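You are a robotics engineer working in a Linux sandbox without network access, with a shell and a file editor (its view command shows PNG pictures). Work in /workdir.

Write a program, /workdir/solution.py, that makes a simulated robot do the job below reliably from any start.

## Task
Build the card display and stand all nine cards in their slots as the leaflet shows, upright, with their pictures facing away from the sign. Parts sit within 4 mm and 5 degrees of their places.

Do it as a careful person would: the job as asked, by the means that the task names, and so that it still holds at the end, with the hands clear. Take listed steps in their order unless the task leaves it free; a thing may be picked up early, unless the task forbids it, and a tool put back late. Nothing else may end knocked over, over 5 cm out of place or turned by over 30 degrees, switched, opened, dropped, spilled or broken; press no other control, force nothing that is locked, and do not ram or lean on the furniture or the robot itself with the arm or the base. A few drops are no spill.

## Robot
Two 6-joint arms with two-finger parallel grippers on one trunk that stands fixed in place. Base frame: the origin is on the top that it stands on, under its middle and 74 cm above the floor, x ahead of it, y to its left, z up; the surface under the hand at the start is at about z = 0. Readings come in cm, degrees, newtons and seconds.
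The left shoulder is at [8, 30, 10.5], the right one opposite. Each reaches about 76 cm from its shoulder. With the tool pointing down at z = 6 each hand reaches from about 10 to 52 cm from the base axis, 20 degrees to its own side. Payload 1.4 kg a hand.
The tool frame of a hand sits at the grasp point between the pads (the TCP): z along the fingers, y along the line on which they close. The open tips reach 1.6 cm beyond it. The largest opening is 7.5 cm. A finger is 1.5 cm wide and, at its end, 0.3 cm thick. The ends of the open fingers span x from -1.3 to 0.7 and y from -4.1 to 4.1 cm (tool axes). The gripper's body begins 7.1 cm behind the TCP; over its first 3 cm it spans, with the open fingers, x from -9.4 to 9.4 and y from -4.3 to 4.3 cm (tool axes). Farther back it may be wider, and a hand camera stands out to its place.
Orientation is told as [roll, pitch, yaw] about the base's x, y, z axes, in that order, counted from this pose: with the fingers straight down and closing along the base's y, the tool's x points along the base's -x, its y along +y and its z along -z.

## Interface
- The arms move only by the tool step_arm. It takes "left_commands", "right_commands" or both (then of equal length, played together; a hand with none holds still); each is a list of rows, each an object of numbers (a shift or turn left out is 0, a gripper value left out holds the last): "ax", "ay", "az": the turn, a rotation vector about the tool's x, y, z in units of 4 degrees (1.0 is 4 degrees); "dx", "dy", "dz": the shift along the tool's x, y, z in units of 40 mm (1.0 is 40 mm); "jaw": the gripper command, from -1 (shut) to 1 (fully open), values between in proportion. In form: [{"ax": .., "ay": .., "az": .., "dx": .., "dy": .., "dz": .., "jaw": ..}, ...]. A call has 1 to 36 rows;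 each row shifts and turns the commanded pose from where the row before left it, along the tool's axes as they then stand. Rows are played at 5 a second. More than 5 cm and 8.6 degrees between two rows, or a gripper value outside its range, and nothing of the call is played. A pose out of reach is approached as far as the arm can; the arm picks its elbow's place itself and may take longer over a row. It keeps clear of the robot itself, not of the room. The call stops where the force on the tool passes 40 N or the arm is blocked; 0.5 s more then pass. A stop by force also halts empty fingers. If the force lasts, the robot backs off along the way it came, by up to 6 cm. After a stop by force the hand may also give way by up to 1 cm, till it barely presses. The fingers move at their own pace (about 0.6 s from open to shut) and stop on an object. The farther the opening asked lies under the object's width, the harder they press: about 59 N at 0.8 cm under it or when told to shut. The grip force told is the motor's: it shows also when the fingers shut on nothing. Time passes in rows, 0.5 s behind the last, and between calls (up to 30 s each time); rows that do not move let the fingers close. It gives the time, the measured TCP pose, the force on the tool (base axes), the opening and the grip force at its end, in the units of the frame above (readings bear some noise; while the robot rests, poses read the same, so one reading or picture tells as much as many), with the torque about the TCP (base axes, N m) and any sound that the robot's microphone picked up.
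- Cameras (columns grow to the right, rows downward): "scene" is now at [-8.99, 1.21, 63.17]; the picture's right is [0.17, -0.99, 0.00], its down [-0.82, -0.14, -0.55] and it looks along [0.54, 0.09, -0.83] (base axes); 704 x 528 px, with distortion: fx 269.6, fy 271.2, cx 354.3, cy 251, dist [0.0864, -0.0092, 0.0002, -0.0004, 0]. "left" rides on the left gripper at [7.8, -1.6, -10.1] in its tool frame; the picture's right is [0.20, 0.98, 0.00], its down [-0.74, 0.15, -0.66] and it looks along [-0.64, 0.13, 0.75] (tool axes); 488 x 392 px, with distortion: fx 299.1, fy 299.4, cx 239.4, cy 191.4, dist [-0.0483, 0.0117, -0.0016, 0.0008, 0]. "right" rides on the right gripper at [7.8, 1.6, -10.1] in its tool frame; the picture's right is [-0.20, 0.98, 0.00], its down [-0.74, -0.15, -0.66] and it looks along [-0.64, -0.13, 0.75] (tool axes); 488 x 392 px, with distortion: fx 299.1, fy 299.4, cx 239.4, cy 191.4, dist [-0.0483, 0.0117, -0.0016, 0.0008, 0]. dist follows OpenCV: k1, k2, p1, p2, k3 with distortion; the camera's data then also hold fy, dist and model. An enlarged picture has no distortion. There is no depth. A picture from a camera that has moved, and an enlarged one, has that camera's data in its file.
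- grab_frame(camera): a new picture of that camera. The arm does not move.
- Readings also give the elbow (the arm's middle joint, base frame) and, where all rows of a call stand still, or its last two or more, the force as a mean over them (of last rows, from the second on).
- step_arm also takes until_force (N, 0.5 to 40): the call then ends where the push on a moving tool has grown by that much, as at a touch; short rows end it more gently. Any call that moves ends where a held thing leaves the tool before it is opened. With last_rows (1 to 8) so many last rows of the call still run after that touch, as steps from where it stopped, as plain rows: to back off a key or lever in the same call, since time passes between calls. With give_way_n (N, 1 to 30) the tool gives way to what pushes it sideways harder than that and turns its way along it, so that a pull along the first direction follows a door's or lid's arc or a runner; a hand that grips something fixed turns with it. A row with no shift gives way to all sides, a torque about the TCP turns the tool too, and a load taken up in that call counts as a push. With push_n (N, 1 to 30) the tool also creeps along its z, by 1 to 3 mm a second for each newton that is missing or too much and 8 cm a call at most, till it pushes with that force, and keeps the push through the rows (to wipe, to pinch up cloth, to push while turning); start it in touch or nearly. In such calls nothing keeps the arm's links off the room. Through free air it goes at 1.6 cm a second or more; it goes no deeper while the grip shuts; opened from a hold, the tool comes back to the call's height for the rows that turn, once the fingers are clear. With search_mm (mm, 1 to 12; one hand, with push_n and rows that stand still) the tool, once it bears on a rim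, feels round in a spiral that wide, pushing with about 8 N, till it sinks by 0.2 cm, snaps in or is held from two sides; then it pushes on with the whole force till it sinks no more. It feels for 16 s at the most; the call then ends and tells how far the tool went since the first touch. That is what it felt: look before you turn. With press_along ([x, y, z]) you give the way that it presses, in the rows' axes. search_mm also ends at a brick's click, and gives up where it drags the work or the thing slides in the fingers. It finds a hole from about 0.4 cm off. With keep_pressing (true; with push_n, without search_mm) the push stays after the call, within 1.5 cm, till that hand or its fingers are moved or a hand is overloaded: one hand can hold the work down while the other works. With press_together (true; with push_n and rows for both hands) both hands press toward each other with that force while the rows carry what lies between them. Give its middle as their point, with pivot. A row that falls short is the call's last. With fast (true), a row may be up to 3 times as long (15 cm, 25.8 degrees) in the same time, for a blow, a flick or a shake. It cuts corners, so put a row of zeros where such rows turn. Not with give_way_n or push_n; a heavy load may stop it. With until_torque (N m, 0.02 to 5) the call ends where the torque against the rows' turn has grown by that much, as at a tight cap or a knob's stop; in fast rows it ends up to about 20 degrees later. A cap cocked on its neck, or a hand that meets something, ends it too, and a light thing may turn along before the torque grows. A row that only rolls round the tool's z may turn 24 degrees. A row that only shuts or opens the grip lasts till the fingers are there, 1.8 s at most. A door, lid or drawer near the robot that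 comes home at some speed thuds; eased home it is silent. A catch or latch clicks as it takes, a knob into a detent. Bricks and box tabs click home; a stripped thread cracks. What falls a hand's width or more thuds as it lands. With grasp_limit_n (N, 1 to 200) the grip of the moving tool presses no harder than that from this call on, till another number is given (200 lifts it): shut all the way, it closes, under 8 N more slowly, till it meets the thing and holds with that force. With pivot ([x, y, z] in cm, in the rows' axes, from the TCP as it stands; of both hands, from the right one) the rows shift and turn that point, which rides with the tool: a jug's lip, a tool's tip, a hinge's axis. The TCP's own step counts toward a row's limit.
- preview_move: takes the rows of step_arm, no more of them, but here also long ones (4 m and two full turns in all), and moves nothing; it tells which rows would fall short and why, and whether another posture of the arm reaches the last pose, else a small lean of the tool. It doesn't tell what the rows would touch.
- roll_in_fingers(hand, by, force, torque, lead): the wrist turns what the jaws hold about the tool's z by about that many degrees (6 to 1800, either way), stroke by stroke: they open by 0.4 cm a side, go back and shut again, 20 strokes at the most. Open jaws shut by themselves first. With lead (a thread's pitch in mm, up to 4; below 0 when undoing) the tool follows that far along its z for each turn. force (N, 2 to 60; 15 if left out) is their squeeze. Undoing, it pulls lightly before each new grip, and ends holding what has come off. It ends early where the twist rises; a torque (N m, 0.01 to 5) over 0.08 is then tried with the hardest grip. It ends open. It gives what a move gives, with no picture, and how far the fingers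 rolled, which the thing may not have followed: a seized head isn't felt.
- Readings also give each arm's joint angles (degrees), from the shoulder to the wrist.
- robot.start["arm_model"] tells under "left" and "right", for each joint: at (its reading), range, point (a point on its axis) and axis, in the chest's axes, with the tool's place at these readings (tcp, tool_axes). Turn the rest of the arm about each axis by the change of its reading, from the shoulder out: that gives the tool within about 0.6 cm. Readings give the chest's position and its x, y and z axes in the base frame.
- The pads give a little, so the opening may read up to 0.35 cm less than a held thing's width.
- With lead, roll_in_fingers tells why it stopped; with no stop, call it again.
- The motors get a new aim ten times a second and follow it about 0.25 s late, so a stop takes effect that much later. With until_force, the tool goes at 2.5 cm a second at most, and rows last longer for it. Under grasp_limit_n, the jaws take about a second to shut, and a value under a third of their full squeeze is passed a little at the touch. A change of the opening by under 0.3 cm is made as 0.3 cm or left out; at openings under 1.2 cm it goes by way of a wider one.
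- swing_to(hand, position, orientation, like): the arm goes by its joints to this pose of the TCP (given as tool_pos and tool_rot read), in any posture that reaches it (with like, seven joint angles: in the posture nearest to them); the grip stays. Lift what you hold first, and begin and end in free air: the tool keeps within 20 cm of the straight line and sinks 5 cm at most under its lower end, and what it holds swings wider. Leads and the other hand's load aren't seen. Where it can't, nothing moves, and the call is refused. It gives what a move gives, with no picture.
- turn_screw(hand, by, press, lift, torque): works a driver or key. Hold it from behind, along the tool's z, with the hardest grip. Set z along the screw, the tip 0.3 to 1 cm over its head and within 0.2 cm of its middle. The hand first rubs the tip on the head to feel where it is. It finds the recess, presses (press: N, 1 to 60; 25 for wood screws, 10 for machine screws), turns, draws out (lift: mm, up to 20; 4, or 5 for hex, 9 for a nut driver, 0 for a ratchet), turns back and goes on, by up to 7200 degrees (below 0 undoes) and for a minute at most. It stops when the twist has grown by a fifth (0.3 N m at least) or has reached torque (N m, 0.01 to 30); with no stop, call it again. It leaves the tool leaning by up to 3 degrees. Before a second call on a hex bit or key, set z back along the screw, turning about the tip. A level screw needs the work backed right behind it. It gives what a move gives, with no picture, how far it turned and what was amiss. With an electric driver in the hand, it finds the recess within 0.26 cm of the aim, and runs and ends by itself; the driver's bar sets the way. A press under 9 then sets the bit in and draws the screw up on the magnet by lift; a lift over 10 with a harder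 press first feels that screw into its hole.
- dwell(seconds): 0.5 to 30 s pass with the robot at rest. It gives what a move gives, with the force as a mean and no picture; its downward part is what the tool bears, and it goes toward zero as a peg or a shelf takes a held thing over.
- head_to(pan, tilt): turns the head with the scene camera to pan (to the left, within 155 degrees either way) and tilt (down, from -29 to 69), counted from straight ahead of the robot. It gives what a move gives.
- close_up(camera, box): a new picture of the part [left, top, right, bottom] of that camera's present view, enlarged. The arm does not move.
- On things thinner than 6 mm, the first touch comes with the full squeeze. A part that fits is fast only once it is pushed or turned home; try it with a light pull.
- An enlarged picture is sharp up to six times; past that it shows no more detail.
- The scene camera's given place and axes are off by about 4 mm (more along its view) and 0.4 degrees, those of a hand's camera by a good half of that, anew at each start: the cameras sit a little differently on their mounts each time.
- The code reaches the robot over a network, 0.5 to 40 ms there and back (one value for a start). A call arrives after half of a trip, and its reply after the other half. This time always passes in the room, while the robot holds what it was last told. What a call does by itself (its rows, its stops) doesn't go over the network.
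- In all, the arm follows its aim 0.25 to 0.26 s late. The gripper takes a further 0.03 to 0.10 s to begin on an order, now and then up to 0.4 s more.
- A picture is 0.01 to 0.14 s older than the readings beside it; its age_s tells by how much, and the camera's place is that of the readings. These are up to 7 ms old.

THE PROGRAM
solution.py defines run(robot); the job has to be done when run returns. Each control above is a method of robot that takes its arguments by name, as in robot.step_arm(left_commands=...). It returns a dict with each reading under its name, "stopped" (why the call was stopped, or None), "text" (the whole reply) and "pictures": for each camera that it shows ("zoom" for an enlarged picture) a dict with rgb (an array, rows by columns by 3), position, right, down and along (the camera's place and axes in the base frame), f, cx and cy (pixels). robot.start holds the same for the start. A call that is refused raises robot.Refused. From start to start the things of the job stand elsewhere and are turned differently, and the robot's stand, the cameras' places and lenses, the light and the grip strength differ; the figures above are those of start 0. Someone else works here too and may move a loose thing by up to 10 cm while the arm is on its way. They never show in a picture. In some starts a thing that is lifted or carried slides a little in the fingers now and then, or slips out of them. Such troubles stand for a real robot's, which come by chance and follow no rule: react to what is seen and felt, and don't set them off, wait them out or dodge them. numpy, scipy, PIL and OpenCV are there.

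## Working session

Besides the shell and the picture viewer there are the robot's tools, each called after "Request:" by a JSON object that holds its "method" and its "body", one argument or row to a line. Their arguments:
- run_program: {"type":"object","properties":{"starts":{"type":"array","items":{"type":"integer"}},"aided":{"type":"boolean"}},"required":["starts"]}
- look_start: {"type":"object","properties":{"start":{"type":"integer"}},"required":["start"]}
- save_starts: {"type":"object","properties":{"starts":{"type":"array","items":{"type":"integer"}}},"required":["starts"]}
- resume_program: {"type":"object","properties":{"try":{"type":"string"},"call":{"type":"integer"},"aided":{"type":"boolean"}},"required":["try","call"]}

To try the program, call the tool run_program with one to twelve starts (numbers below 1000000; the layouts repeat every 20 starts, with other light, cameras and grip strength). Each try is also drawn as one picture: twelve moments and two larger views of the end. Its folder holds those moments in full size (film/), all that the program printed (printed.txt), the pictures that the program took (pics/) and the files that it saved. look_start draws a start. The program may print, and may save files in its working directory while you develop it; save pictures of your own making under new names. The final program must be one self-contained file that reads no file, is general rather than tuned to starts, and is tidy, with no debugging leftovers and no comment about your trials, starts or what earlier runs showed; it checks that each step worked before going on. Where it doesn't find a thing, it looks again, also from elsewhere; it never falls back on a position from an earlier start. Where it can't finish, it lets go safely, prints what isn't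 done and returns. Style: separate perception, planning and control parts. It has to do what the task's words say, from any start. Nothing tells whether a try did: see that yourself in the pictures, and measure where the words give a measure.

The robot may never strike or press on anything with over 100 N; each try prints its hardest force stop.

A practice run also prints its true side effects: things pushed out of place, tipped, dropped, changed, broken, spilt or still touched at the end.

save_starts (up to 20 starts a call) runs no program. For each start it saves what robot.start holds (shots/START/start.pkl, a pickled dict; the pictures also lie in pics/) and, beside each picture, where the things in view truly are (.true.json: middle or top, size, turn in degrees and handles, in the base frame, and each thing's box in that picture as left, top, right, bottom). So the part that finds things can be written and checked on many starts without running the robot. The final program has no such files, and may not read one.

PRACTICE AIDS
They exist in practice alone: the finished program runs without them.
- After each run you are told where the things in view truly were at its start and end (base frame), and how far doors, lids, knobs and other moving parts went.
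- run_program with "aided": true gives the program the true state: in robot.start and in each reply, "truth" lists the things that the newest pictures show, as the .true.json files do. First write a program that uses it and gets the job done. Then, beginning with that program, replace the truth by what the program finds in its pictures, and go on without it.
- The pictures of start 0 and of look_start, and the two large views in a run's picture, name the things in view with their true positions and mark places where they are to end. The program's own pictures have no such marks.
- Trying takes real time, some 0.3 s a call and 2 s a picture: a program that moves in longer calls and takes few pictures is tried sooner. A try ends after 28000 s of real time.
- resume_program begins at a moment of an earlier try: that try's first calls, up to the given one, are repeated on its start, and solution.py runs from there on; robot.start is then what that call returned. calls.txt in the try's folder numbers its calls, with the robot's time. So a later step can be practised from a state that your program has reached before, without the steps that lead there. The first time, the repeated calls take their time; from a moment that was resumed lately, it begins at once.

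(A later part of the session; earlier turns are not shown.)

```bash
cd /workdir; wc -l src/*; tail -40 runs/058_start110/log.txt; ls runs/058_start110 runs/058_start110/looks | head -80
```

```text
    22 src/00_head.py
    70 src/10_geometry.py
   314 src/20_kit.py
   133 src/30_kinematics.py
   791 src/40_perception.py
   556 src/50_planning.py
   162 src/55_sliding.py
   208 src/60_control.py
   318 src/70_task.py
   378 src/75_hands.py
   220 src/80_job.py
  3172 total
    self.hands.put_in(leg.arm, place)
    ~~~~~~~~~~~~~~~~~^^^^^^^^^^^^^^^^
  File "solution.py", line 2749, in put_in
    bench.go(arm, way[-1])
    ~~~~~~~~^^^^^^^^^^^^^^
  File "solution.py", line 2316, in go
    if not self.travel(arm, posture, opening, 150):
           ~~~~~~~~~~~^^^^^^^^^^^^^^^^^^^^^^^^^^^^
  File "solution.py", line 2329, in travel
    self.driver.follow(arm, way[1:], speed * (0.7 if arm.held() else 1.0), opening)
    ~~~~~~~~~~~~~~~~~~^^^^^^^^^^^^^^^^^^^^^^^^^^^^^^^^^^^^^^^^^^^^^^^^^^^^^^^^^^^^^
  File "solution.py", line 3288, in dropping
    raise Stopped('dropped '+part.name)
<run_path>.Stopped: dropped shelf

During handling of the above exception, another exception occurred:

Traceback (most recent call last):
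  File "solution.py", line 3291, in run
    try: j.complete(step,may_lean=True)
         ~~~~~~~~~~^^^^^^^^^^^^^^^^^^^^
  File "solution.py", line 3099, in complete
    self.persist(self.fill, place)
    ~~~~~~~~~~~~^^^^^^^^^^^^^^^^^^
  File "solution.py", line 3125, in persist
    self.recover(trouble)
    ~~~~~~~~~~~~^^^^^^^^^
  File "solution.py", line 3115, in recover
    self.hands.check_grip(arm)
    ~~~~~~~~~~~~~~~~~~~~~^^^^^
  File "solution.py", line 2711, in check_grip
    self.bench.find_fallen(part)
    ~~~~~~~~~~~~~~~~~~~~~~^^^^^^
  File "solution.py", line 2551, in find_fallen
    self.find(part)
    ~~~~~~~~~^^^^^^
  File "solution.py", line 2537, in find
    raise Trouble(f"the {thing.name} is not to be found")
<run_path>.Trouble: the shelf is not to be found

runs/058_start110:
calls.txt
film
film.png
log.txt
looks
pics
plays.pkl
printed.txt
solution.py
start.pkl

runs/058_start110/looks:
278.pkl
280.pkl
282.pkl
284.pkl
286.pkl
288.pkl
290.pkl
292.pkl
294.pkl
296.pkl
298.pkl
300.pkl
302.pkl
304.pkl
306.pkl
308.pkl
310.pkl
312.pkl
314.pkl
316.pkl
319.pkl
321.pkl
323.pkl
325.pkl
327.pkl
```

```bash
cd /workdir; cat src/70_task*; cat dev/x_b.py dev/x_common.py
```

```text
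# ======================================================================================
# The task
# ======================================================================================

RAISED = np.array([0.0, -15.0, 80.0, 40.0, 90.0, 0.0])       # well above everything on the table
PARKED = RAISED - (25, 0, 0, 0, 0, 0)
TALLEST = 27.0
NUDGED = spread(0, 2.0, 0.9, 0)
SEATED = spread(1.0, 0.4, 0.06, 0.25)                                    # doubts about a part in its place
SLIPPED = np.array([1.2 * DEG, 7 * DEG, 1.2 * DEG, 0.8, 0.08, 0.8])      # doubts about a held part that does not fit
UNSEEN = np.array([3 * DEG, 1.2 * DEG, 0.6 * DEG, 0.1, 0.06, 0.3])       # how a card may have moved in its slot
SWAY = np.array([1.3 * DEG, 0, 0, 0, 0, 0])                              # how the posts may lean in their sockets
EXAMINED = np.array([0.5 * DEG, 1 * DEG, 1.5 * DEG, 0.12, 0.1, 0.15])    # how exactly a placed part is measured
SEEN = 0.5                # this share of its edges shows that a thing is there
AS_PACKED = 8 * np.eye(len(CARD_PAINTS))      # about as much evidence as one picture gives
SCAN_POINTS = sorted(itertools.product((45, 65, 25), (-12, -42, 18)), key=lambda p: abs(p[0] - 45) + abs(p[1] + 12))


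class Bench:
    """The things on the table, and the looking that keeps them known."""

    def __init__(self, robot):
        self.world = world = World(robot.start)
        self.driver = Driver(robot, world)
        self.left, self.right = world.arms["left"], world.arms["right"]
        self.random = np.random.default_rng(0)
        self.base, self.white_tray, self.green_tray, self.leaflet = self.fixtures = [
            world.add(name, None, np.eye(4), np.zeros(6), shape)
            for name, shape in (("base", base_shape()), ("white tray", white_tray_shape()),
                                ("green tray", green_tray_shape()), ("leaflet", leaflet_shape()))]
        for root in self.fixtures:
            root.known = False
        held, lying = spread(0.5, 0.4, 0.04, 0.02), spread(0.05, 0.5, 0.15, 0.02)
        self.sides = [world.add("side", self.white_tray, pose((*place, TRAY_FLOOR)), held, side_shape())
                      for place in SIDE_HOLDERS]
        self.posts = [world.add("post", self.white_tray, pose((*place, TRAY_FLOOR)), held, post_shape())
                      for place in POST_HOLDERS]
        self.cards = [world.add(paint + " card", self.white_tray, pose((*place, CARD_HOLDER_FLOOR)), held,
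                                card_shape(paint)) for place, paint in zip(CARD_HOLDERS, CARD_PAINTS)]
        for parts, depth in ((self.sides, HOLDER_TOP - TRAY_FLOOR), (self.posts, POST_HOLDER_TOP - TRAY_FLOOR),
                             (self.cards, HOLDER_TOP - CARD_HOLDER_FLOOR)):
            for part in parts:
                part.depth = depth
        self.shelves = [world.add("shelf", self.green_tray, pose((0, y, TRAY_FLOOR)), lying, shelf_shape())
                        for y in SHELF_PLACES]
        self.sign = world.add("sign", self.green_tray, pose((0, SIGN_PLACE, TRAY_FLOOR)), lying, sign_shape())
        self.matches = {}       # for each thing, the share of its edges that was found when it was last in view
        self.disturbed = False  # whether a thing in plain view has been missing
        self.colours = AS_PACKED.copy()     # the evidence for each card having each paint
        self.blank = world.snapshot()

    def other(self, arm):
        return self.left if arm is self.right else self.right

    def go(self, arm, posture, opening=None):
        """Take the arm to a posture, round everything; the other arm makes way if it has to."""
        self.make_way(arm, posture[None], opening)
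        if not self.travel(arm, posture, opening, 150):
            if not self.other(arm).held():
                self.park(self.other(arm))
            if not self.travel(arm, posture, opening, 700):
                raise Trouble(f"the {arm.hand} arm finds no way")

    def travel(self, arm, posture, opening, tries):
        """Go by a wide way or else, slowly, by a narrow one. Tells whether there was one."""
        for gap, most_tries, speed in ((WIDE_GAP, 60, 1.0), (NARROW_GAP, tries, 0.6)):
            router = Router(Room(self.world, arm), max(arm.opening, opening or 0), gap, self.random)
            way = router.route(arm.joints, posture, most_tries)
            if way is not None:
                if gap<2 or len(way)>4: say('    way',gap,len(way))  # dbg
                self.driver.follow(arm, way[1:], speed * (0.7 if arm.held() else 1.0), opening)
                return True
        return False

    def make_way(self, arm, postures, opening=None):
        alone, together = (Room(self.world, arm, other_arm=both).gaps(postures, opening or arm.opening, arm.load())
                           for both in (False, True))
        if np.any(together < np.minimum(alone, 1.5) - 0.01) and not self.other(arm).held():
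            self.park(self.other(arm))

    def park(self, arm):
        if np.abs(arm.joints - PARKED).max() > 3:
            if not self.travel(arm, PARKED, None, 700):
                raise Trouble(f"the {arm.hand} arm finds no way out")
            self.driver.anchor(arm)

    def look(self, arm, box=None):
        """Take a picture, and fit all that is known to it."""
        view = View(self.world, arm, self.driver.picture(arm, box))
        world, shaky = self.world, [thing for thing in self.world.things() if self.world.shaky(thing)]
        fits = {root: track(world, view, root, [thing for thing in world.family(root) if thing not in shaky],
                            SLIPPED if root.parent else NUDGED)
                for root in world.roots() if root is not self.leaflet}
        for root, fit in fits.items():
            self.matches.update(fit.matches)
            self.disturbed |= fit.total > 100 and fit.overall < 0.3
        for thing in shaky:
            fit = fits[thing.parent].good and best_fit(world, view, thing, [thing.local], np.zeros(6), 0.65)
            if fit:
                fits[thing] = fit
                self.matches.update(fit.matches)
        return view, fits

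    def look_from(self, side, arm, target):
        """Take a picture of a point from high up, as nearly from this side as can be."""
        options = viewpoints(Room(self.world, arm), target, (32, 55), self.random, 40, TALLEST)
        if not len(options):
            return None
        back = unit((arm.true_tool(options) @ arm.camera.local)[:, :3, 3] - target)
        self.go(arm, options[np.argmax(back @ side - 0.002 * np.linalg.norm((options - arm.joints) * LEVERS, axis=1)
                                       + self.random.uniform(0, 0.15, len(options)))])
        return self.look(arm)[0]

    def survey(self):
        """Raise the arms, forget all, and find the base, the trays and the leaflet from high above."""
        for arm in self.world.arms.values():
            self.go(arm, RAISED)
            self.driver.anchor(arm)
        self.world.restore(self.blank)
        self.disturbed, self.colours = False, AS_PACKED.copy()
        for root in self.fixtures:
            root.known = False
        for arm in (self.right, self.left, self.right):
            for point in SCAN_POINTS:
                view = self.look_from(Z, arm, np.r_[point, 2.0])
                for root in self.fixtures:
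                    if view and not root.known and (root is self.base or self.base.known):
                        locate(self.world, view, root)
                if all(root.known for root in self.fixtures):
                    for root in self.fixtures[:3]:
                        self.double_check(root)
                    return self.measure_leaflet()
            self.park(arm)
        raise Trouble("not found: " + ", ".join(root.name for root in self.fixtures if not root.known))

    def double_check(self, thing):
        """Locate a thing once more, with all of it in view; in a glimpse, one of its parts may be taken for another."""
        for arm in (self.right, self.left, self.right):
            view = self.look_from(Z, arm, thing.pose()[:3, 3])
            before, first = self.world.snapshot(), thing.pose()
            fit = view and locate(self.world, view, thing)
            shift, turn = size_of(inverse(first) @ thing.pose())
            say('check',thing.name,fit and np.array([fit.total,fit.overall,fit.weakest,fit.merit]),'%.1f %.1f'%(shift,turn/DEG))  # dbg
            self.world.restore(before)
            if shift > 3.0 or turn > 10 * DEG:
                raise Trouble(f"the {thing.name} is not where it seemed to be")
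            if fit:
                return

    def measure_leaflet(self):
        """Locate the leaflet with its whole face in view; from the side, one of its panels may be taken for another."""
        for arm in (self.right, self.left, self.right):
            face = self.leaflet.pose() @ self.leaflet.shape.boxes[0]
            view = self.look_from(-face[:3, 1], arm, face[:3, 3])
            before = self.world.snapshot()
            was = flat_row(self.leaflet.local)/[1,1,DEG]  # dbg
            fit = view and locate(self.world, view, self.leaflet)
            say('leaflet',was,flat_row(self.leaflet.local)/[1,1,DEG],fit and (fit.total,fit.overall,fit.merit))  # dbg
            if fit and fit.merit > 30:
                return
            self.world.restore(before)

    def look_for(self, arm, point, matter, distances, things=None, ceiling=0.0):
        """Go where a picture tells most about what matters, and take it."""
        options = viewpoints(Room(self.world, arm), point, distances, self.random, 14, ceiling)
        gains = [gain_of_view(self.world, arm, option, things or self.world.things(), matter)
                 - 0.002 * np.linalg.norm((option - arm.joints) * LEVERS) for option in options]
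        if gains:
            self.go(arm, options[np.argmax(gains)])
            return self.look(arm)[0]
        return None

    def calibrate(self, arm, thing, ceiling):
        """Take the picture of a thing that tells most about the errors of the arm's readings."""
        every = np.eye(len(self.world.covariance))
        matter = np.vstack([every[arm.zeros.unknowns] / 0.05,
                            every[arm.mount.unknowns] / spread(0.03, 0.03, 0.03, 0.03)[:, None],
                            every[arm.camera.unknowns] / spread(0.03, 0.03, 0.02, 0.02)[:, None]])
        self.matches.pop(self.white_tray, None)
        view = self.look_for(arm, thing.pose()[:3, 3], matter, (18, 50), ceiling=ceiling)
        if self.matches.get(self.white_tray, 0) > SEEN:
            self.colours += [paint_evidence(self.world, view, card, CARD_PAINTS) for card in self.cards]

    def name_cards(self):
        """Share out the paints among the cards as the pictures of the tray have shown them."""
        for card, number in zip(self.cards, linear_sum_assignment(-self.colours)[1]):
            if card.shape.paint != CARD_PAINTS[number]: say('!! renamed',card.name,CARD_PAINTS[number])  # dbg
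            card.name, card.shape = f"{CARD_PAINTS[number]} card", card_shape(CARD_PAINTS[number])

    def measure(self, matter, things, details, observers, most=4, fresh=False):
        """Take pictures until the errors that matter (a function that gives their rows) are each known to within one.

        The details are sets of points that are worth enlarging. Only the observers may move for a better view;
        for a fresh look they must.
        """
        used = set()
        for _ in range(most):
            rows = matter()
            say('    doubt %.2f'%self.world.doubt_of(rows))  # dbg
            if self.world.doubt_of(rows) < 1 and not fresh:
                return True
            stands = [(arm, arm.joints, 0.0) for arm in self.world.arms.values() if not fresh]
            for arm in observers:
                stands += [(arm, posture, 0.25 + 0.002 * np.linalg.norm((posture - arm.joints) * LEVERS)) for posture in
                           viewpoints(Room(self.world, arm), np.vstack(details).mean(0), (16, 42), self.random, 8)]
            options = [(gain_of_view(self.world, arm, posture, things, rows, points) - cost, arm, posture, number)
                       for arm, posture, cost in stands for number, points in enumerate(details)
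                       if (arm, number) not in used or cost]
            gain, arm, posture, number = max(options, key=lambda option: option[0], default=(0, None, None, 0))
            if arm is None or (gain < 0.08 and not fresh):
                break
            fresh = False
            if np.abs(posture - arm.joints).max() > 0.1:
                self.go(arm, posture)
                used = {each for each in used if each[0] is not arm}
            used.add((arm, number))
            self.look(arm, Sight(arm, details[number]).box)
        return self.world.doubt_of(matter()) < 1

    def free_arms(self, point):
        """The arms that hold nothing, the nearer first."""
        return sorted((arm for arm in self.world.arms.values() if not arm.held()),
                      key=lambda arm: np.linalg.norm(arm.chain.foot - point))

    def look_at(self, thing, distances):
        """Take a picture that tells well where a thing is."""
        middle = transform(thing.pose(), thing.shape.skin).mean(0)
        rows = np.eye(len(self.world.covariance))[thing.unknowns] / spread(0.2, 0.2, 0.03, 0.03)[:, None]
        self.matches.pop(thing, None)
        for arm in self.free_arms(middle):
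            view = self.look_for(arm, middle, rows, distances, [thing], 8.0)
            if view:
                return view
        return None

    def sees(self, thing, guesses, deviations):
        """Whether new pictures show a thing where it is thought to be, or at a guess."""
        for _ in range(2):
            view = self.look_at(thing, (22, 50))
            if view and (len(guesses) or self.matches.get(thing, 0) < SEEN):
                fit = best_fit(self.world, view, thing, [thing.local, *guesses], deviations)
                self.matches[thing] = fit.matches.get(thing, 0) if fit else 0
            if self.matches.get(thing, 0) > SEEN:
                return True
        return False

    def confirm(self, thing, guesses=(), deviations=NUDGED):
        if not self.sees(thing, guesses, deviations):
            self.find(thing)

    def study(self, part):
        """Measure a part that has been found anew, and tell by its details which way round it is."""
        merits = np.zeros(len(part.shape.twins))
        for _ in range(3):
            view = self.look_at(part, (18, 38))
            merits += twin_merits(self.world, view, part) if view else 0
            say('  study',part.name,merits)  # dbg
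        if merits.argmax():
            self.world.relabel(part, part.shape.twins[merits.argmax()])
            self.look_at(part, (18, 38))

    def find(self, thing):
        """Search for a thing that is not where it was, and for what it stood on."""
        last, root = thing.pose()[:3, 3], thing.lineage()[-1]
        self.matches.pop(thing, None)
        for point in [last[:2]] * 3 + SCAN_POINTS:
            for arm in self.free_arms(np.r_[point, 0]):
                view = self.look_from(Z, arm, np.r_[point, 2.0])
                if view and root in self.fixtures and self.matches.get(root, 0) < SEEN:
                    fit = locate(self.world, view, root)
                    self.matches.update(fit.matches if fit else {})
                if self.matches.get(thing, 0) > SEEN:
                    return
                if view and thing not in self.fixtures and locate_part(self.world, view, thing, point):
                    self.study(thing)
                    say('found',thing.name,thing.pose()[:3,3],thing.pose()[2,:3],thing.depth,'was',last,self.matches.get(thing))  # dbg
                    if self.matches.get(thing, 0) > SEEN:
                        return
        raise Trouble(f"the {thing.name} is not to be found")

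    def find_fallen(self, part):
        """Find a part that has slipped out of the fingers; it may have dropped straight into what was under it."""
        last = part.pose()
        for holder, local, depth in part.homes:
            if holder and np.linalg.norm((holder.pose() @ local - last)[:2, 3]) < 3.0:
                self.world.attach(part, holder, local, SEATED)
                part.known, part.depth = True, depth
                if self.sees(part, (), 2 * UNSEEN):
                    say('found in holder',part.name,self.matches[part])  # dbg
                    return
        self.world.attach(part, None, last, np.zeros(6))
        part.known = False
        self.find(part)

    def examine(self, parts):
        """Measure afresh how these parts stand on the base."""
        middles = [part.pose() @ pose(part.shape.middle) for part in parts]
        for part in parts:
            self.world.loosen(part, UNSEEN * (1 if part in self.cards else 0.4))
            self.matches.pop(part, None)
        if self.sign in parts:
            for part in self.posts + [self.sign]:
                self.world.loosen(part, SWAY, pose((SOCKET_FLOOR - part.local[2, 3]) * Z))

        def errors():
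            return np.vstack([self.world.errors(part, self.base, middle, EXAMINED)
                              for part, middle in zip(parts, middles)])

        points = np.vstack([transform(part.pose(), part.shape.skin) for part in parts])
        for _ in range(2):
            self.measure(errors, self.world.family(self.base), [points], self.free_arms(points.mean(0)), fresh=True)
            if all(self.matches.get(part, 0) > SEEN for part in parts):
                return
        for part in parts:
            if self.matches.get(part, 0) < SEEN:
                self.confirm(part, [part.local], 2 * UNSEEN)


def run(robot):
    import traceback
    b=begin(robot,which(robot,'051*')); j=b.job
    arm=[a for a in b.world.arms.values() if a.held()][0]; part=arm.held()
    step=[s for s in j.steps if any(p.kind==part.name and not p.part for p in s)][0]
    step=[p for p in sorted(step,key=lambda p:-p.local[0,3]) if p.kind==part.name and not p.part][:1]
    follow=b.driver.follow; done=[]
    def dropping(a,way,*r,**k):
        if a.held() and not done:
            done.append(1); pts=np.vstack([joint_line(p,q,1.0) for p,q in zip([a.joints]+list(way),way)])
            follow(a,pts[:int(len(pts)*0.3):4][1:],0.7); print('drop at',(part.pose()@pose(part.shape.middle))[:3,3])
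            b.driver.set_fingers(a,part.width+1.5); b.driver.wait(1.0); b.driver.set_fingers(a,0.0)
            raise Stopped('dropped '+part.name)
        return follow(a,way,*r,**k)
    b.driver.follow=dropping
    try: j.complete(step,may_lean=True)
    except Exception: say(traceback.format_exc()); print(traceback.format_exc()[-60:])
    j.finish()
    print(part.name,[(p.name,p.part and round(j.fault(p),2)) for p in step])


import pickle, time, os, sys
np.set_printoptions(precision=2, suppress=True, linewidth=220)
_log=open('log.txt','w',buffering=1) if os.path.basename(os.path.dirname(os.getcwd()))=='runs' else sys.stdout
def say(*a): print(*a,file=_log)
def overlay(world,view,things=None,s=1.5):
    im=cv2.resize(np.clip(view.rgb[:,:,::-1],0,255).astype(np.uint8),None,fx=s,fy=s,interpolation=cv2.INTER_CUBIC)
    things=things or world.things()
    if not things: return im
    sm=Samples(world,view,things,4.0)
    if len(sm.rows)==0: return im
    off,st=sm.candidates(2.0);f=(st*(np.abs(off)<1)).max(1)
    for p,k,w in zip(sm.pixels,f,sm.weight):
        cv2.circle(im,tuple(np.rint(((p+.5)*s-.5)*8).astype(int)),6,(0,255,0) if k>.4 else (0,255,255) if k>.2 else (255,0,255) if w>.4 else (255,160,0),-1,cv2.LINE_AA,3)
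    return im
def state_of(b):
    w=b.world
    return dict(frames=[(f.name,w.frames.index(f.parent) if f.parent else None,f.local.copy(),f.known) for f in w.frames],cov=w.covariance.copy(),depths=[f.depth for f in w.frames],widths=[f.width for f in w.frames],homes=[[(p and w.frames.index(p),l,d) for p,l,d in f.homes] for f in w.frames],places=[w.frames.index(p.part) if p.part else None for p in b.job.places] if hasattr(b,'job') else [],sags={h:(b.driver.sags[a].samples,b.driver.sags[a].weights) for h,a in w.arms.items()},
                arms={h:(a.read.copy(),a.opening,a.balance.copy(),b.driver.commands[a].copy(),a.given_camera) for h,a in w.arms.items()})
def set_state(b,s):
    w=b.world
    for f,(n,p,l,k) in zip(w.frames,s['frames']): f.name,f.parent,f.local,f.known=n,(None if p is None else w.frames[p]),l,k
    w.covariance=s['cov'].copy()
    for f,d in zip(w.frames,s.get('depths',[])): f.depth=d
    for f,d in zip(w.frames,s.get('widths',[])): f.width=d
    for f,d in zip(w.frames,s.get('homes',[])):
        f.homes=[(h[0] and w.frames[h[0]],*h[1:]) if len(h)==3 else (None,*h) if not h[1] else (lambda p:(p,inverse(p.pose())@h[0],h[1]))(b.white_tray if h[0][1,3]>1 else b.base) for h in d]
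    if hasattr(b,'job'):
        for p,k in zip(b.job.places,s.get('places',[])): p.part=None if k is None else w.frames[k]
    for h,v in s.get('sags',{}).items(): g=b.driver.sags[w.arms[h]]; g.samples,g.weights=v
    for h,a in w.arms.items(): a.read,a.opening,a.balance,b.driver.commands[a],a.given_camera=s['arms'][h]
class Counted:
    def __init__(s,robot): s._r,s.n,s.start,s.Refused=robot,0,robot.start,robot.Refused
    def __getattr__(s,name):
        def call(**k):
            r=getattr(s._r,name)(**k); s.n+=1; return r
        return call
_look=Bench.look
def look(self,arm,*a,**k):
    os.makedirs('looks',exist_ok=True)
    pic=self.driver.picture; keep={}
    def picture(*a,**k):
        p=pic(*a,**k); keep['p']=p; keep['s']=state_of(self); return p
    self.driver.picture=picture
    r=_look(self,arm,*a,**k); self.driver.picture=pic
    n=self.driver.robot.n
    p=dict(keep['p']); p['rgb']=cv2.imencode('.png',p['rgb'])[1]
    s1=state_of(self); s1['cov']=None; keep['s']['cov']=keep['s']['cov'].astype(np.float32)
    pickle.dump((arm.hand,keep['s'],s1,p),open('looks/%03d.pkl'%n,'wb'))
    say('  [%d] look'%n,arm.hand,'z%.1f'%(r[0].focal[0]/arm.lens.focal[0]),' '.join('%s %d/%.2f%s'%(g.name,f.total,f.overall,'' if f.good else 'X') for g,f in r[1].items() if f.total>5))
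    return r
Bench.look=look
def checkpoint(b,name):
    b.driver.set_fingers(b.right,None)
    pickle.dump((b.driver.robot.n,state_of(b)),open('cp_%s.pkl'%name,'wb')); say('checkpoint',name,b.driver.robot.n)
def begin(robot,resume=None):
    robot=Counted(robot)
    if resume:
        run,name=resume
        robot.start=pickle.load(open(f'/workdir/runs/{run}/start.pkl','rb'))
    pickle.dump(robot.start,open('start.pkl','wb'))
    b=Bench(robot); b.job=Job(b)
    if resume:
        robot.n,s=pickle.load(open(f'/workdir/runs/{run}/cp_{name}.pkl','rb')); set_state(b,s)
    return b
def report(b):
    say([(g.name,g.local[:2,3],round(yaw_of(g.local)/DEG,1)) for g in b.fixtures])
    for a in b.world.arms.values(): say(a.hand,a.zeros.local,a.mount.local[:3,3]-a.chain.foot,turn_of(a.mount.local)/DEG,(inverse(a.given_camera)@a.camera.local)[:3,3],np.sqrt(np.diag(b.world.covariance))[a.camera.unknowns][3:])
def off_of(h,part,place):
    o=inverse(aim_for(place,h.bench.base))@part.pose(); return o[:3,3],np.round(turn_of(o)/DEG,1)
def which(robot,pattern):
    """(run, checkpoint) whose saved readings match robot.start."""
    import glob
    q=np.r_[robot.start['right_tool_pos'],robot.start['left_tool_pos']]; best=(1e9,None)
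    for f in glob.glob('/workdir/runs/%s/cp_*.pkl'%pattern):
        run=f.split('/')[-2]; s=pickle.load(open(f,'rb'))[1]
        if s['arms']['left'][0].shape!=(4,4): continue
        e=np.abs(q-np.concatenate([s['arms'][h][0][:3,3] for h in ('right','left')])).max()-1e-5*int(run[:3])
        best=min(best,(e,(run,os.path.basename(f)[3:-4])))
    say('resume',best); return best[1]
def _after(cls,name):
    f=getattr(cls,name)
    def g(self,*a,**k):
        say('>',name,'t=%.0f'%time.process_time()); r=f(self,*a,**k); b=self.bench
        if isinstance(b.driver.robot,Counted): checkpoint(b,'%s%d'%(name,b.driver.robot.n+1))
        return r
    setattr(cls,name,g)
for _c,_n in ((Hands,'take'),(Hands,'hand_over'),(Job,'fill'),(Job,'mend'),(Job,'set_base'),(Job,'get_to_know')): _after(_c,_n)
_play=Driver.play; PLAYS=[]
def play(self,arm,commands,*a,**k):
    q0,c0=arm.joints.copy(),self.commands[arm].copy()
    try: return _play(self,arm,commands,*a,**k)
    finally:
        if isinstance(self.robot,Counted):
            h=arm.held(); f=sys._getframe(1)
            pickle.dump(dict(n=self.robot.n,hand=arm.hand,by=f.f_code.co_name+'<'+f.f_back.f_code.co_name,q0=q0,c0=c0,q=arm.joints.copy(),c=np.array(commands)[-8:],held=h and h.name,sag=self.sags[arm].at(arm.joints),lead=self.lead(arm,arm.joints),force=LAST.get(arm.hand+'_contact_force'),torque=LAST.get(arm.hand+'_torque'),ja=LAST.get(arm.hand+'_joint angles'),text=LAST.get('text')),open('plays.pkl','ab'))
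Driver.play=play
_note=Driver.note; LAST={}
def note(self,reply): LAST.update({k:v for k,v in reply.items() if k!='pictures'}); return _note(self,reply)
Driver.note=note
```

```bash
cd /workdir; head -45 runs/058_start110/log.txt | cut -c1-200; cat runs/058_start110/printed.txt; sed -n '/^def outline_search/,$p' src/40_perception.py; cat dev/tools.py dev/t86.py
```

```text
resume (np.float64(0.019489999999999574), ('051_start110', 'take268'))
> fill t=1
plan front shelf -0.56 [('right', array([-3.71, -0.02,  2.08]), array([ 0.59, -0.01, -0.81]))]
TROUBLE Stopped dropped shelf
  closed 0.0 of 3.6
  [278] look right z1.0 base 187/0.82 shelf 107/0.90 shelf 129/0.96 sign 86/0.87
  [280] look left z1.0 base 111/1.00 shelf 99/1.00 shelf 88/0.82 sign 75/0.97
  [282] look right z1.0 base 289/0.82 shelf 167/0.95 shelf 159/0.99 sign 64/0.84
  [284] look left z1.0 base 139/0.93 shelf 111/1.00 shelf 99/0.85 sign 82/0.91
  [286] look right z1.0 base 122/0.83 shelf 109/1.00 shelf 117/0.98 sign 87/0.97
  [288] look left z1.0 base 163/0.91 shelf 109/0.99 shelf 89/1.00 sign 82/0.96
  [290] look right z1.0 base 151/0.81 white tray 45/0.79 shelf 151/0.99 shelf 126/0.98 sign 84/0.96
  [292] look left z1.0 base 162/0.84 white tray 243/0.60 shelf 80/1.00 shelf 54/1.00 sign 75/1.00
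  [294] look right z1.0 base 212/0.89 shelf 82/0.84 shelf 106/0.84 sign 69/0.83
  [296] look left z1.0 base 167/0.78 white tray 31/0.56 shelf 71/1.00 shelf 47/1.00 sign 69/1.00
  [298] look left z1.0 base 167/0.80 white tray 244/0.61 shelf 132/0.96 shelf 126/0.79 sign 53/0.95
  [300] look right z1.0 base 91/0.71 shelf 53/0.75 shelf 48/0.75 sign 25/0.71
  [302] look left z1.0 base 261/0.90 shelf 36/0.84 shelf 81/0.92 sign 13/0.94
  [304] look left z1.0 base 27/1.00 white tray 150/0.87 shelf 57/1.00 shelf 53/0.98 sign 29/1.00
  [306] look right z1.0 base 106/0.67 white tray 434/0.67
  [308] look right z1.0 shelf 118/0.93 shelf 122/0.97 sign 49/0.77
  [310] look right z1.0 base 118/0.65 shelf 55/0.50X shelf 90/0.93 shelf 79/0.98 sign 21/0.72
  study shelf [ 2.29 -3.95]
  [312] look right z1.0 base 142/0.66 shelf 36/0.02X shelf 21/0.82
  study shelf [-12.56 -45.1 ]
    way 2.8 6
  [314] look right z1.0 base 13/0.78 shelf 65/0.52X
  study shelf [ -8.3  -59.18]
found shelf [ 45.9  -46.23   1.56] [-0.01 -0.07 -1.  ] 0.0 was [ 61.78 -24.58  10.57] 0.0
  [316] look left z1.0 base 42/0.86 white tray 153/0.82
  [319] look left z1.0 shelf 108/0.13X
  study shelf [-35.04 -76.82]
  [321] look left z1.0 shelf 90/0.11X
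  study shelf [ -65.32 -126.02]
  [323] look left z1.0 shelf 99/0.40X
  study shelf [ -70.46 -140.98]
found shelf [69.98 14.85  1.66] [0.03 1.   0.09] 0.0 was [ 61.78 -24.58  10.57] 0.0
  [325] look right z1.0 base 95/0.80 white tray 10/0.74X shelf 78/0.04X
  [327] look right z1.0 base 31/1.00 white tray 466/0.65 shelf 67/0.05X
Traceback (most recent call last):
  File "solution.py", line 3123, in persist
    return action(*arguments)
  File "solution.py", line 3257, in g
    say('>',name,'t=%.0f'%time.process_time()); r=f(self,*a,**k); b=self.bench
                                                  ~^^^^^^^^^^^^^
drop at [ 61.53 -24.66  10.66]
be found")
<run_path>.Trouble: the shelf is not to be found

shelf [('front shelf', None)]
def outline_search(world, view, thing, rests, centre, count):
    """Where near a point the edges in a view suggest a loose part, lying in one of these ways but turned any way."""
    maps, found, size = {}, [], 2 * NEARBY + 1
    yaws = np.arange(0, 360, 3) * DEG
    for rest in rests:
        edges = outline_edges(thing.shape, transform(inverse(rest), 99 * Z[None] + 0.1)[0])
        faces = edges[:, 6:12].reshape(-1, 2, 3) @ rest[2, :3]
        on_top = (faces.max(1) > 0.5) | (edges[:, 13] < 0)
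        spots = []
        for a, b in zip(transform(rest, edges[on_top, :3]), transform(rest, edges[on_top, 3:6])):
            if abs(b[2] - a[2]) < 0.4:
                steps = line(a, b, 2 * int(np.linalg.norm(b - a) / 1.5) + 3)[1::2]
                across = np.arctan2(b[1] - a[1], b[0] - a[0]) + np.pi / 2
                spots += [(x, y, np.round(2 * z) / 2, across) for x, y, z in steps]
        spots = np.array(spots)
        for height in set(spots[:, 2]) - set(maps):
            maps[height] = edge_maps(world, view, thing, centre, height)
        scores = np.zeros((len(yaws), size, size), np.float32)
        for score, yaw in zip(scores, yaws):
            cells = np.rint(transform(pose(turn=yaw * Z), spots[:, :3])[:, :2] / CELL).astype(int) + LONGEST
            directions = np.rint((spots[:, 3] + yaw) / np.pi * DIRECTIONS).astype(int) % DIRECTIONS
            for (i, j), height, direction in zip(cells, spots[:, 2], directions):
                score += maps[height][direction, i:i + size, j:j + size]
        peaks = scores == ndimage.maximum_filter(scores, 7, mode="wrap")
        for k, i, j in np.argwhere(peaks & (scores > 0.6 * scores.max())):
            place = np.r_[centre[:2] + (np.array([i, j]) - NEARBY) * CELL, 0]
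            found.append((scores[k, i, j] / len(spots), pose(place, yaws[k] * Z) @ rest))
    return sorted(found, key=lambda each: -each[0])[:count]


def best_fit(world, view, thing, guesses, deviations, least=0.6, as_seen=False):
    """Try a thing at each of these local poses, and keep the one that fits the view best, if any does.

    The deviations go by the world's axes for a thing on the table, by the tool's for a held one, else by its own.
    Guesses that come from the view itself are as far off as the camera is.
    """
    before, things = world.snapshot(), world.family(thing)
    best, best_state, best_merit = None, before, 0.0
    for guess in guesses:
        thing.local = guess
        level = inverse(guess) @ pose(transform(guess, thing.shape.middle[None])[0])
        axes = level if not thing.parent else np.eye(4) if thing.parent.shape else inverse(guess)
        world.loosen(thing, deviations, axes)
        if as_seen:
            middle, camera = guess @ level, view.camera.pose()
            sight = unit((middle - camera)[:3, 3])
            across = unit(np.cross(sight, camera[:3, 0]))
            ray = from_axes(across, np.cross(sight, across), sight, middle[:3, 3])
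            world.loosen(thing, spread(0, 30, 30, 0), level)
            world.narrow(world.errors(thing, view.camera, ray, deviations)[2:5])
        fit = fit_view(world, view, things)
        if fit.good and fit.total > 30 and fit.overall > least and fit.merit > best_merit:
            best, best_state, best_merit = fit, world.snapshot(), fit.merit
        world.restore(before)
    world.restore(best_state)
    return best


def track(world, view, root, things, deviations):
    """Fit things where they are thought to be and, if that leaves edges unexplained, as if they had been nudged."""
    before = world.snapshot()
    fit = fit_view(world, view, things)
    if fit.total < (30 if root.parent else 60) or (fit.good and fit.weakest > 0.45):
        return fit
    after = world.snapshot()
    world.restore(before)
    moved = best_fit(world, view, root, [root.local], deviations, 0.65 if root.parent else 0.7)
    if moved and not (fit.good and (moved.merit < fit.merit + 4 or moved.weakest < fit.weakest + 0.15)):
        say('  tracked',root.name,'%.2f %.2f -> %.2f %.2f'%(fit.overall,fit.weakest,moved.overall,moved.weakest),(inverse(before[0][world.frames.index(root)])@root.local)[:3,3])  # dbg
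        return moved
    world.restore(after)
    return fit


def paint_evidence(world, view, part, paints):
    """How much each of these paints suits the spots of a part that a view shows."""
    camera, points = view.camera.pose(), transform(part.pose(), part.shape.spots[:, :3])
    poses, halves = world.boxes([thing for thing in world.things() if thing is not part])
    pixels = view.project(transform(inverse(camera), points))
    shown = view.shows(pixels) & ~hidden_by_boxes(camera[:3, 3], points, poses, halves + 0.2).any(1)
    colours = view.colours(pixels[None, shown])[0]
    return np.array([np.log(likeness(colours, PAINTS.index(paint)) + 0.02).sum() for paint in paints])


def twin_merits(world, view, part):
    """How well a view shows a part each way round."""
    before, merits = world.snapshot(), []
    for twin in part.shape.twins:
        world.relabel(part, twin)
        merits.append(fit_view(world, view, [part]).merit)
        world.restore(before)
    return np.array(merits)


def floor_under(world, part, where):
    """The height of the table, tray or base that most of a part at this pose lies over."""
    poses, halves = world.boxes([thing for thing in world.things() if thing is not part])
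    tops = poses[:, 2, 3] + np.sum(np.abs(poses[:, 2, :3]) * halves, 1)
    points = transform(where, part.shape.skin)
    over = hidden_by_boxes(99999 * Z, points * (1, 1, 0), poses[tops < 2.7], halves[tops < 2.7])
    return np.percentile((over * tops[tops < 2.7]).max(1, initial=0), 60)


def locate_part(world, view, part, near):
    """Look round a point for a part that has been moved aside or has fallen. Gives its fit, if it is found."""
    last, shape, guesses = part.pose(), part.shape, []
    for _, guess in outline_search(world, view, part, shifted(shape.rests, 0.5 * Z), near, 14):
        to_eye = (view.camera.pose() - guess)[:3, 3]
        if abs(guess[2, 0]) > 0.5 or guess[:3, 0] @ last[:3, 0] > 0:      # a sign rolls; it does not turn end for end
            guesses.append(shifted(guess, (floor_under(world, part, guess) - 0.5) * to_eye / to_eye[2]))
    homes = [(parent.pose() @ local if parent else local, depth) for parent, local, depth in part.homes]
    guesses = [home for home, _ in homes] + [guess @ twin for guess in guesses[:6] for twin in shape.twins]
    fit = refit(world, view, part, guesses, spread(2.0, 2.5, 0.6, 0.3))
    if fit:
        part.depth = max([depth for home, depth in homes if np.abs(part.pose() - home).max() < 0.7], default=0.0)
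    return fit


def locate(world, view, thing, count=10):
    """Look for a thing that may be anywhere on the table. Gives its fit, if it is found."""
    guesses = colour_search(world, view, thing, world.family(thing), count)
    return refit(world, view, thing, [guess for guess, score in guesses if score > 0.5 * guesses[0][1]],
                 spread(0.7 if thing.name == "leaflet" else 0.03, 3.5, 1.2, 0.03))


def refit(world, view, thing, guesses, deviations):
    """Put a thing at the best of these poses in the world, if a view shows enough of it there."""
    before, parent, known = world.snapshot(), thing.parent, thing.known
    thing.known = True
    world.attach(thing, None, thing.pose(), np.zeros(6))
    fit = best_fit(world, view, thing, guesses, deviations, 0.72 if thing.shape.weight else 0.6, as_seen=True)
    if fit and fit.total > 45 and fit.merit > thing.shape.least_merit:
        return fit
    thing.parent, thing.known = parent, known
    world.restore(before)
    return None
import sys,json,glob,pickle,os,time
_src=''.join(open(f).read() for f in sorted(glob.glob('/workdir/src/[0-9]*.py'))+['/workdir/dev/x_common.py'])
open('/tmp/sol_dev.py','w').write(_src); sys.path.insert(0,'/tmp')
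from sol_dev import *
import sol_dev
def load(f):
    c=json.load(open(f.replace('.png','.json')))
    c={k:(np.array(v) if isinstance(v,list) else v) for k,v in c.items()}
    c['rgb']=cv2.imread(f)[:,:,::-1].copy(); return c
def grid(ims,out='/workdir/view/a.png',cols=2):
    h=max(i.shape[0] for i in ims);w=max(i.shape[1] for i in ims);cols=min(cols,len(ims));rows=(len(ims)+cols-1)//cols
    S=np.zeros((rows*h,cols*w,3),np.uint8)
    for k,i in enumerate(ims):
        r,c=divmod(k,cols);S[r*h:r*h+i.shape[0],c*w:c*w+i.shape[1]]=i
    cv2.imwrite(out,S)
def rundir(r): return sorted(glob.glob(f'/workdir/runs/{r}')+glob.glob(f'/workdir/runs/{r}_*'))[-1]
class Dummy:
    Refused=Exception
    def __init__(s,start): s.start=start
def bench_of(run): return Bench(Dummy(pickle.load(open(rundir(run)+'/start.pkl','rb'))))
def load_look(run,n,after=True,b=None):
    b=b or bench_of(run)
    hand,s0,s1,p=pickle.load(open(rundir(run)+'/looks/%03d.pkl'%n,'rb'))
    s0['cov']=s0['cov'].astype(float); s1['cov']=s0['cov']; set_state(b,s1 if after else s0)
    p['rgb']=cv2.imdecode(p['rgb'],1); a=b.world.arms[hand]
    return b,a,View(b.world,a,p)
def looks_of(run): return sorted(int(os.path.basename(f)[:-4]) for f in glob.glob(rundir(run)+'/looks/*.pkl'))
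def raw(v,s=1): return cv2.resize(np.clip(v.rgb[:,:,::-1],0,255).astype(np.uint8),None,fx=s,fy=s,interpolation=cv2.INTER_CUBIC)
def rectify(v,frame,xr,yr,s=30,step=1):
    xs=np.arange(xr[0]*s,xr[1]*s)/s;ys=np.arange(yr[1]*s,yr[0]*s,-1)/s
    P=np.stack(np.broadcast_arrays(xs[None],ys[:,None],0),-1).reshape(-1,3)
    px=v.project(transform(inverse(v.camera.pose())@frame,P)).reshape(len(ys),len(xs),2)
    im=np.clip(v.colours(px)[:,:,::-1],0,255).astype(np.uint8).copy();im[~v.inside(px,0)]=0
    for x in np.arange(np.ceil(xr[0]/step)*step,xr[1],step):
        u=int(round((x-xr[0])*s));cv2.putText(im,'%g'%x,(u-5,10),0,.33,(255,255,0),1)
        for y in np.arange(np.ceil(yr[0]/step)*step,yr[1],step):
            w=int(round((yr[1]-y)*s));cv2.circle(im,(u,w),1,(255,0,0),-1);cv2.putText(im,'%g'%y,(0,w+4),0,.33,(255,255,0),1)
    return im
def load_cp(run,name):
    b=bench_of(run); b.job=Job(b); set_state(b,pickle.load(open(rundir(run)+'/cp_%s.pkl'%name,'rb'))[1]); return b
def binding(w,arm,q,opening,ignore=()):
    c,r=arm.balls(q[None],opening); c=c[0]; out=[]
    for t in w.things():
        if t in ignore or t.parent is arm.tool: continue
        d=box_distances(c,*w.boxes([t]))-r; out.append((round(d.min(),2),t.name,int(d.argmin())))
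    R=Room(w,arm); d=np.linalg.norm(c[6:,None]-R.rounds[:,:3],axis=-1)-r[6:,None]-R.rounds[:,3]; out.append((round(d.min(),2),'round',np.unravel_index(d.argmin(),d.shape)))
    return sorted(out,key=lambda o:o[0])[:4]
def plays(run):
    out=[]; f=open(rundir(run)+'/plays.pkl','rb')
    while True:
        try: out.append(pickle.load(f))
        except EOFError: return out
from tools import *
ims=[]
for a in sys.argv[2:]:
    run,n=a.split(':'); b,arm,v=load_look(sys.argv[1]+'_start'+run,int(n),True); im=overlay(b.world,v,None,1.0); cv2.putText(im,a,(5,15),0,.5,(255,255,0),1); ims.append(im)
grid(ims,cols=3)
```

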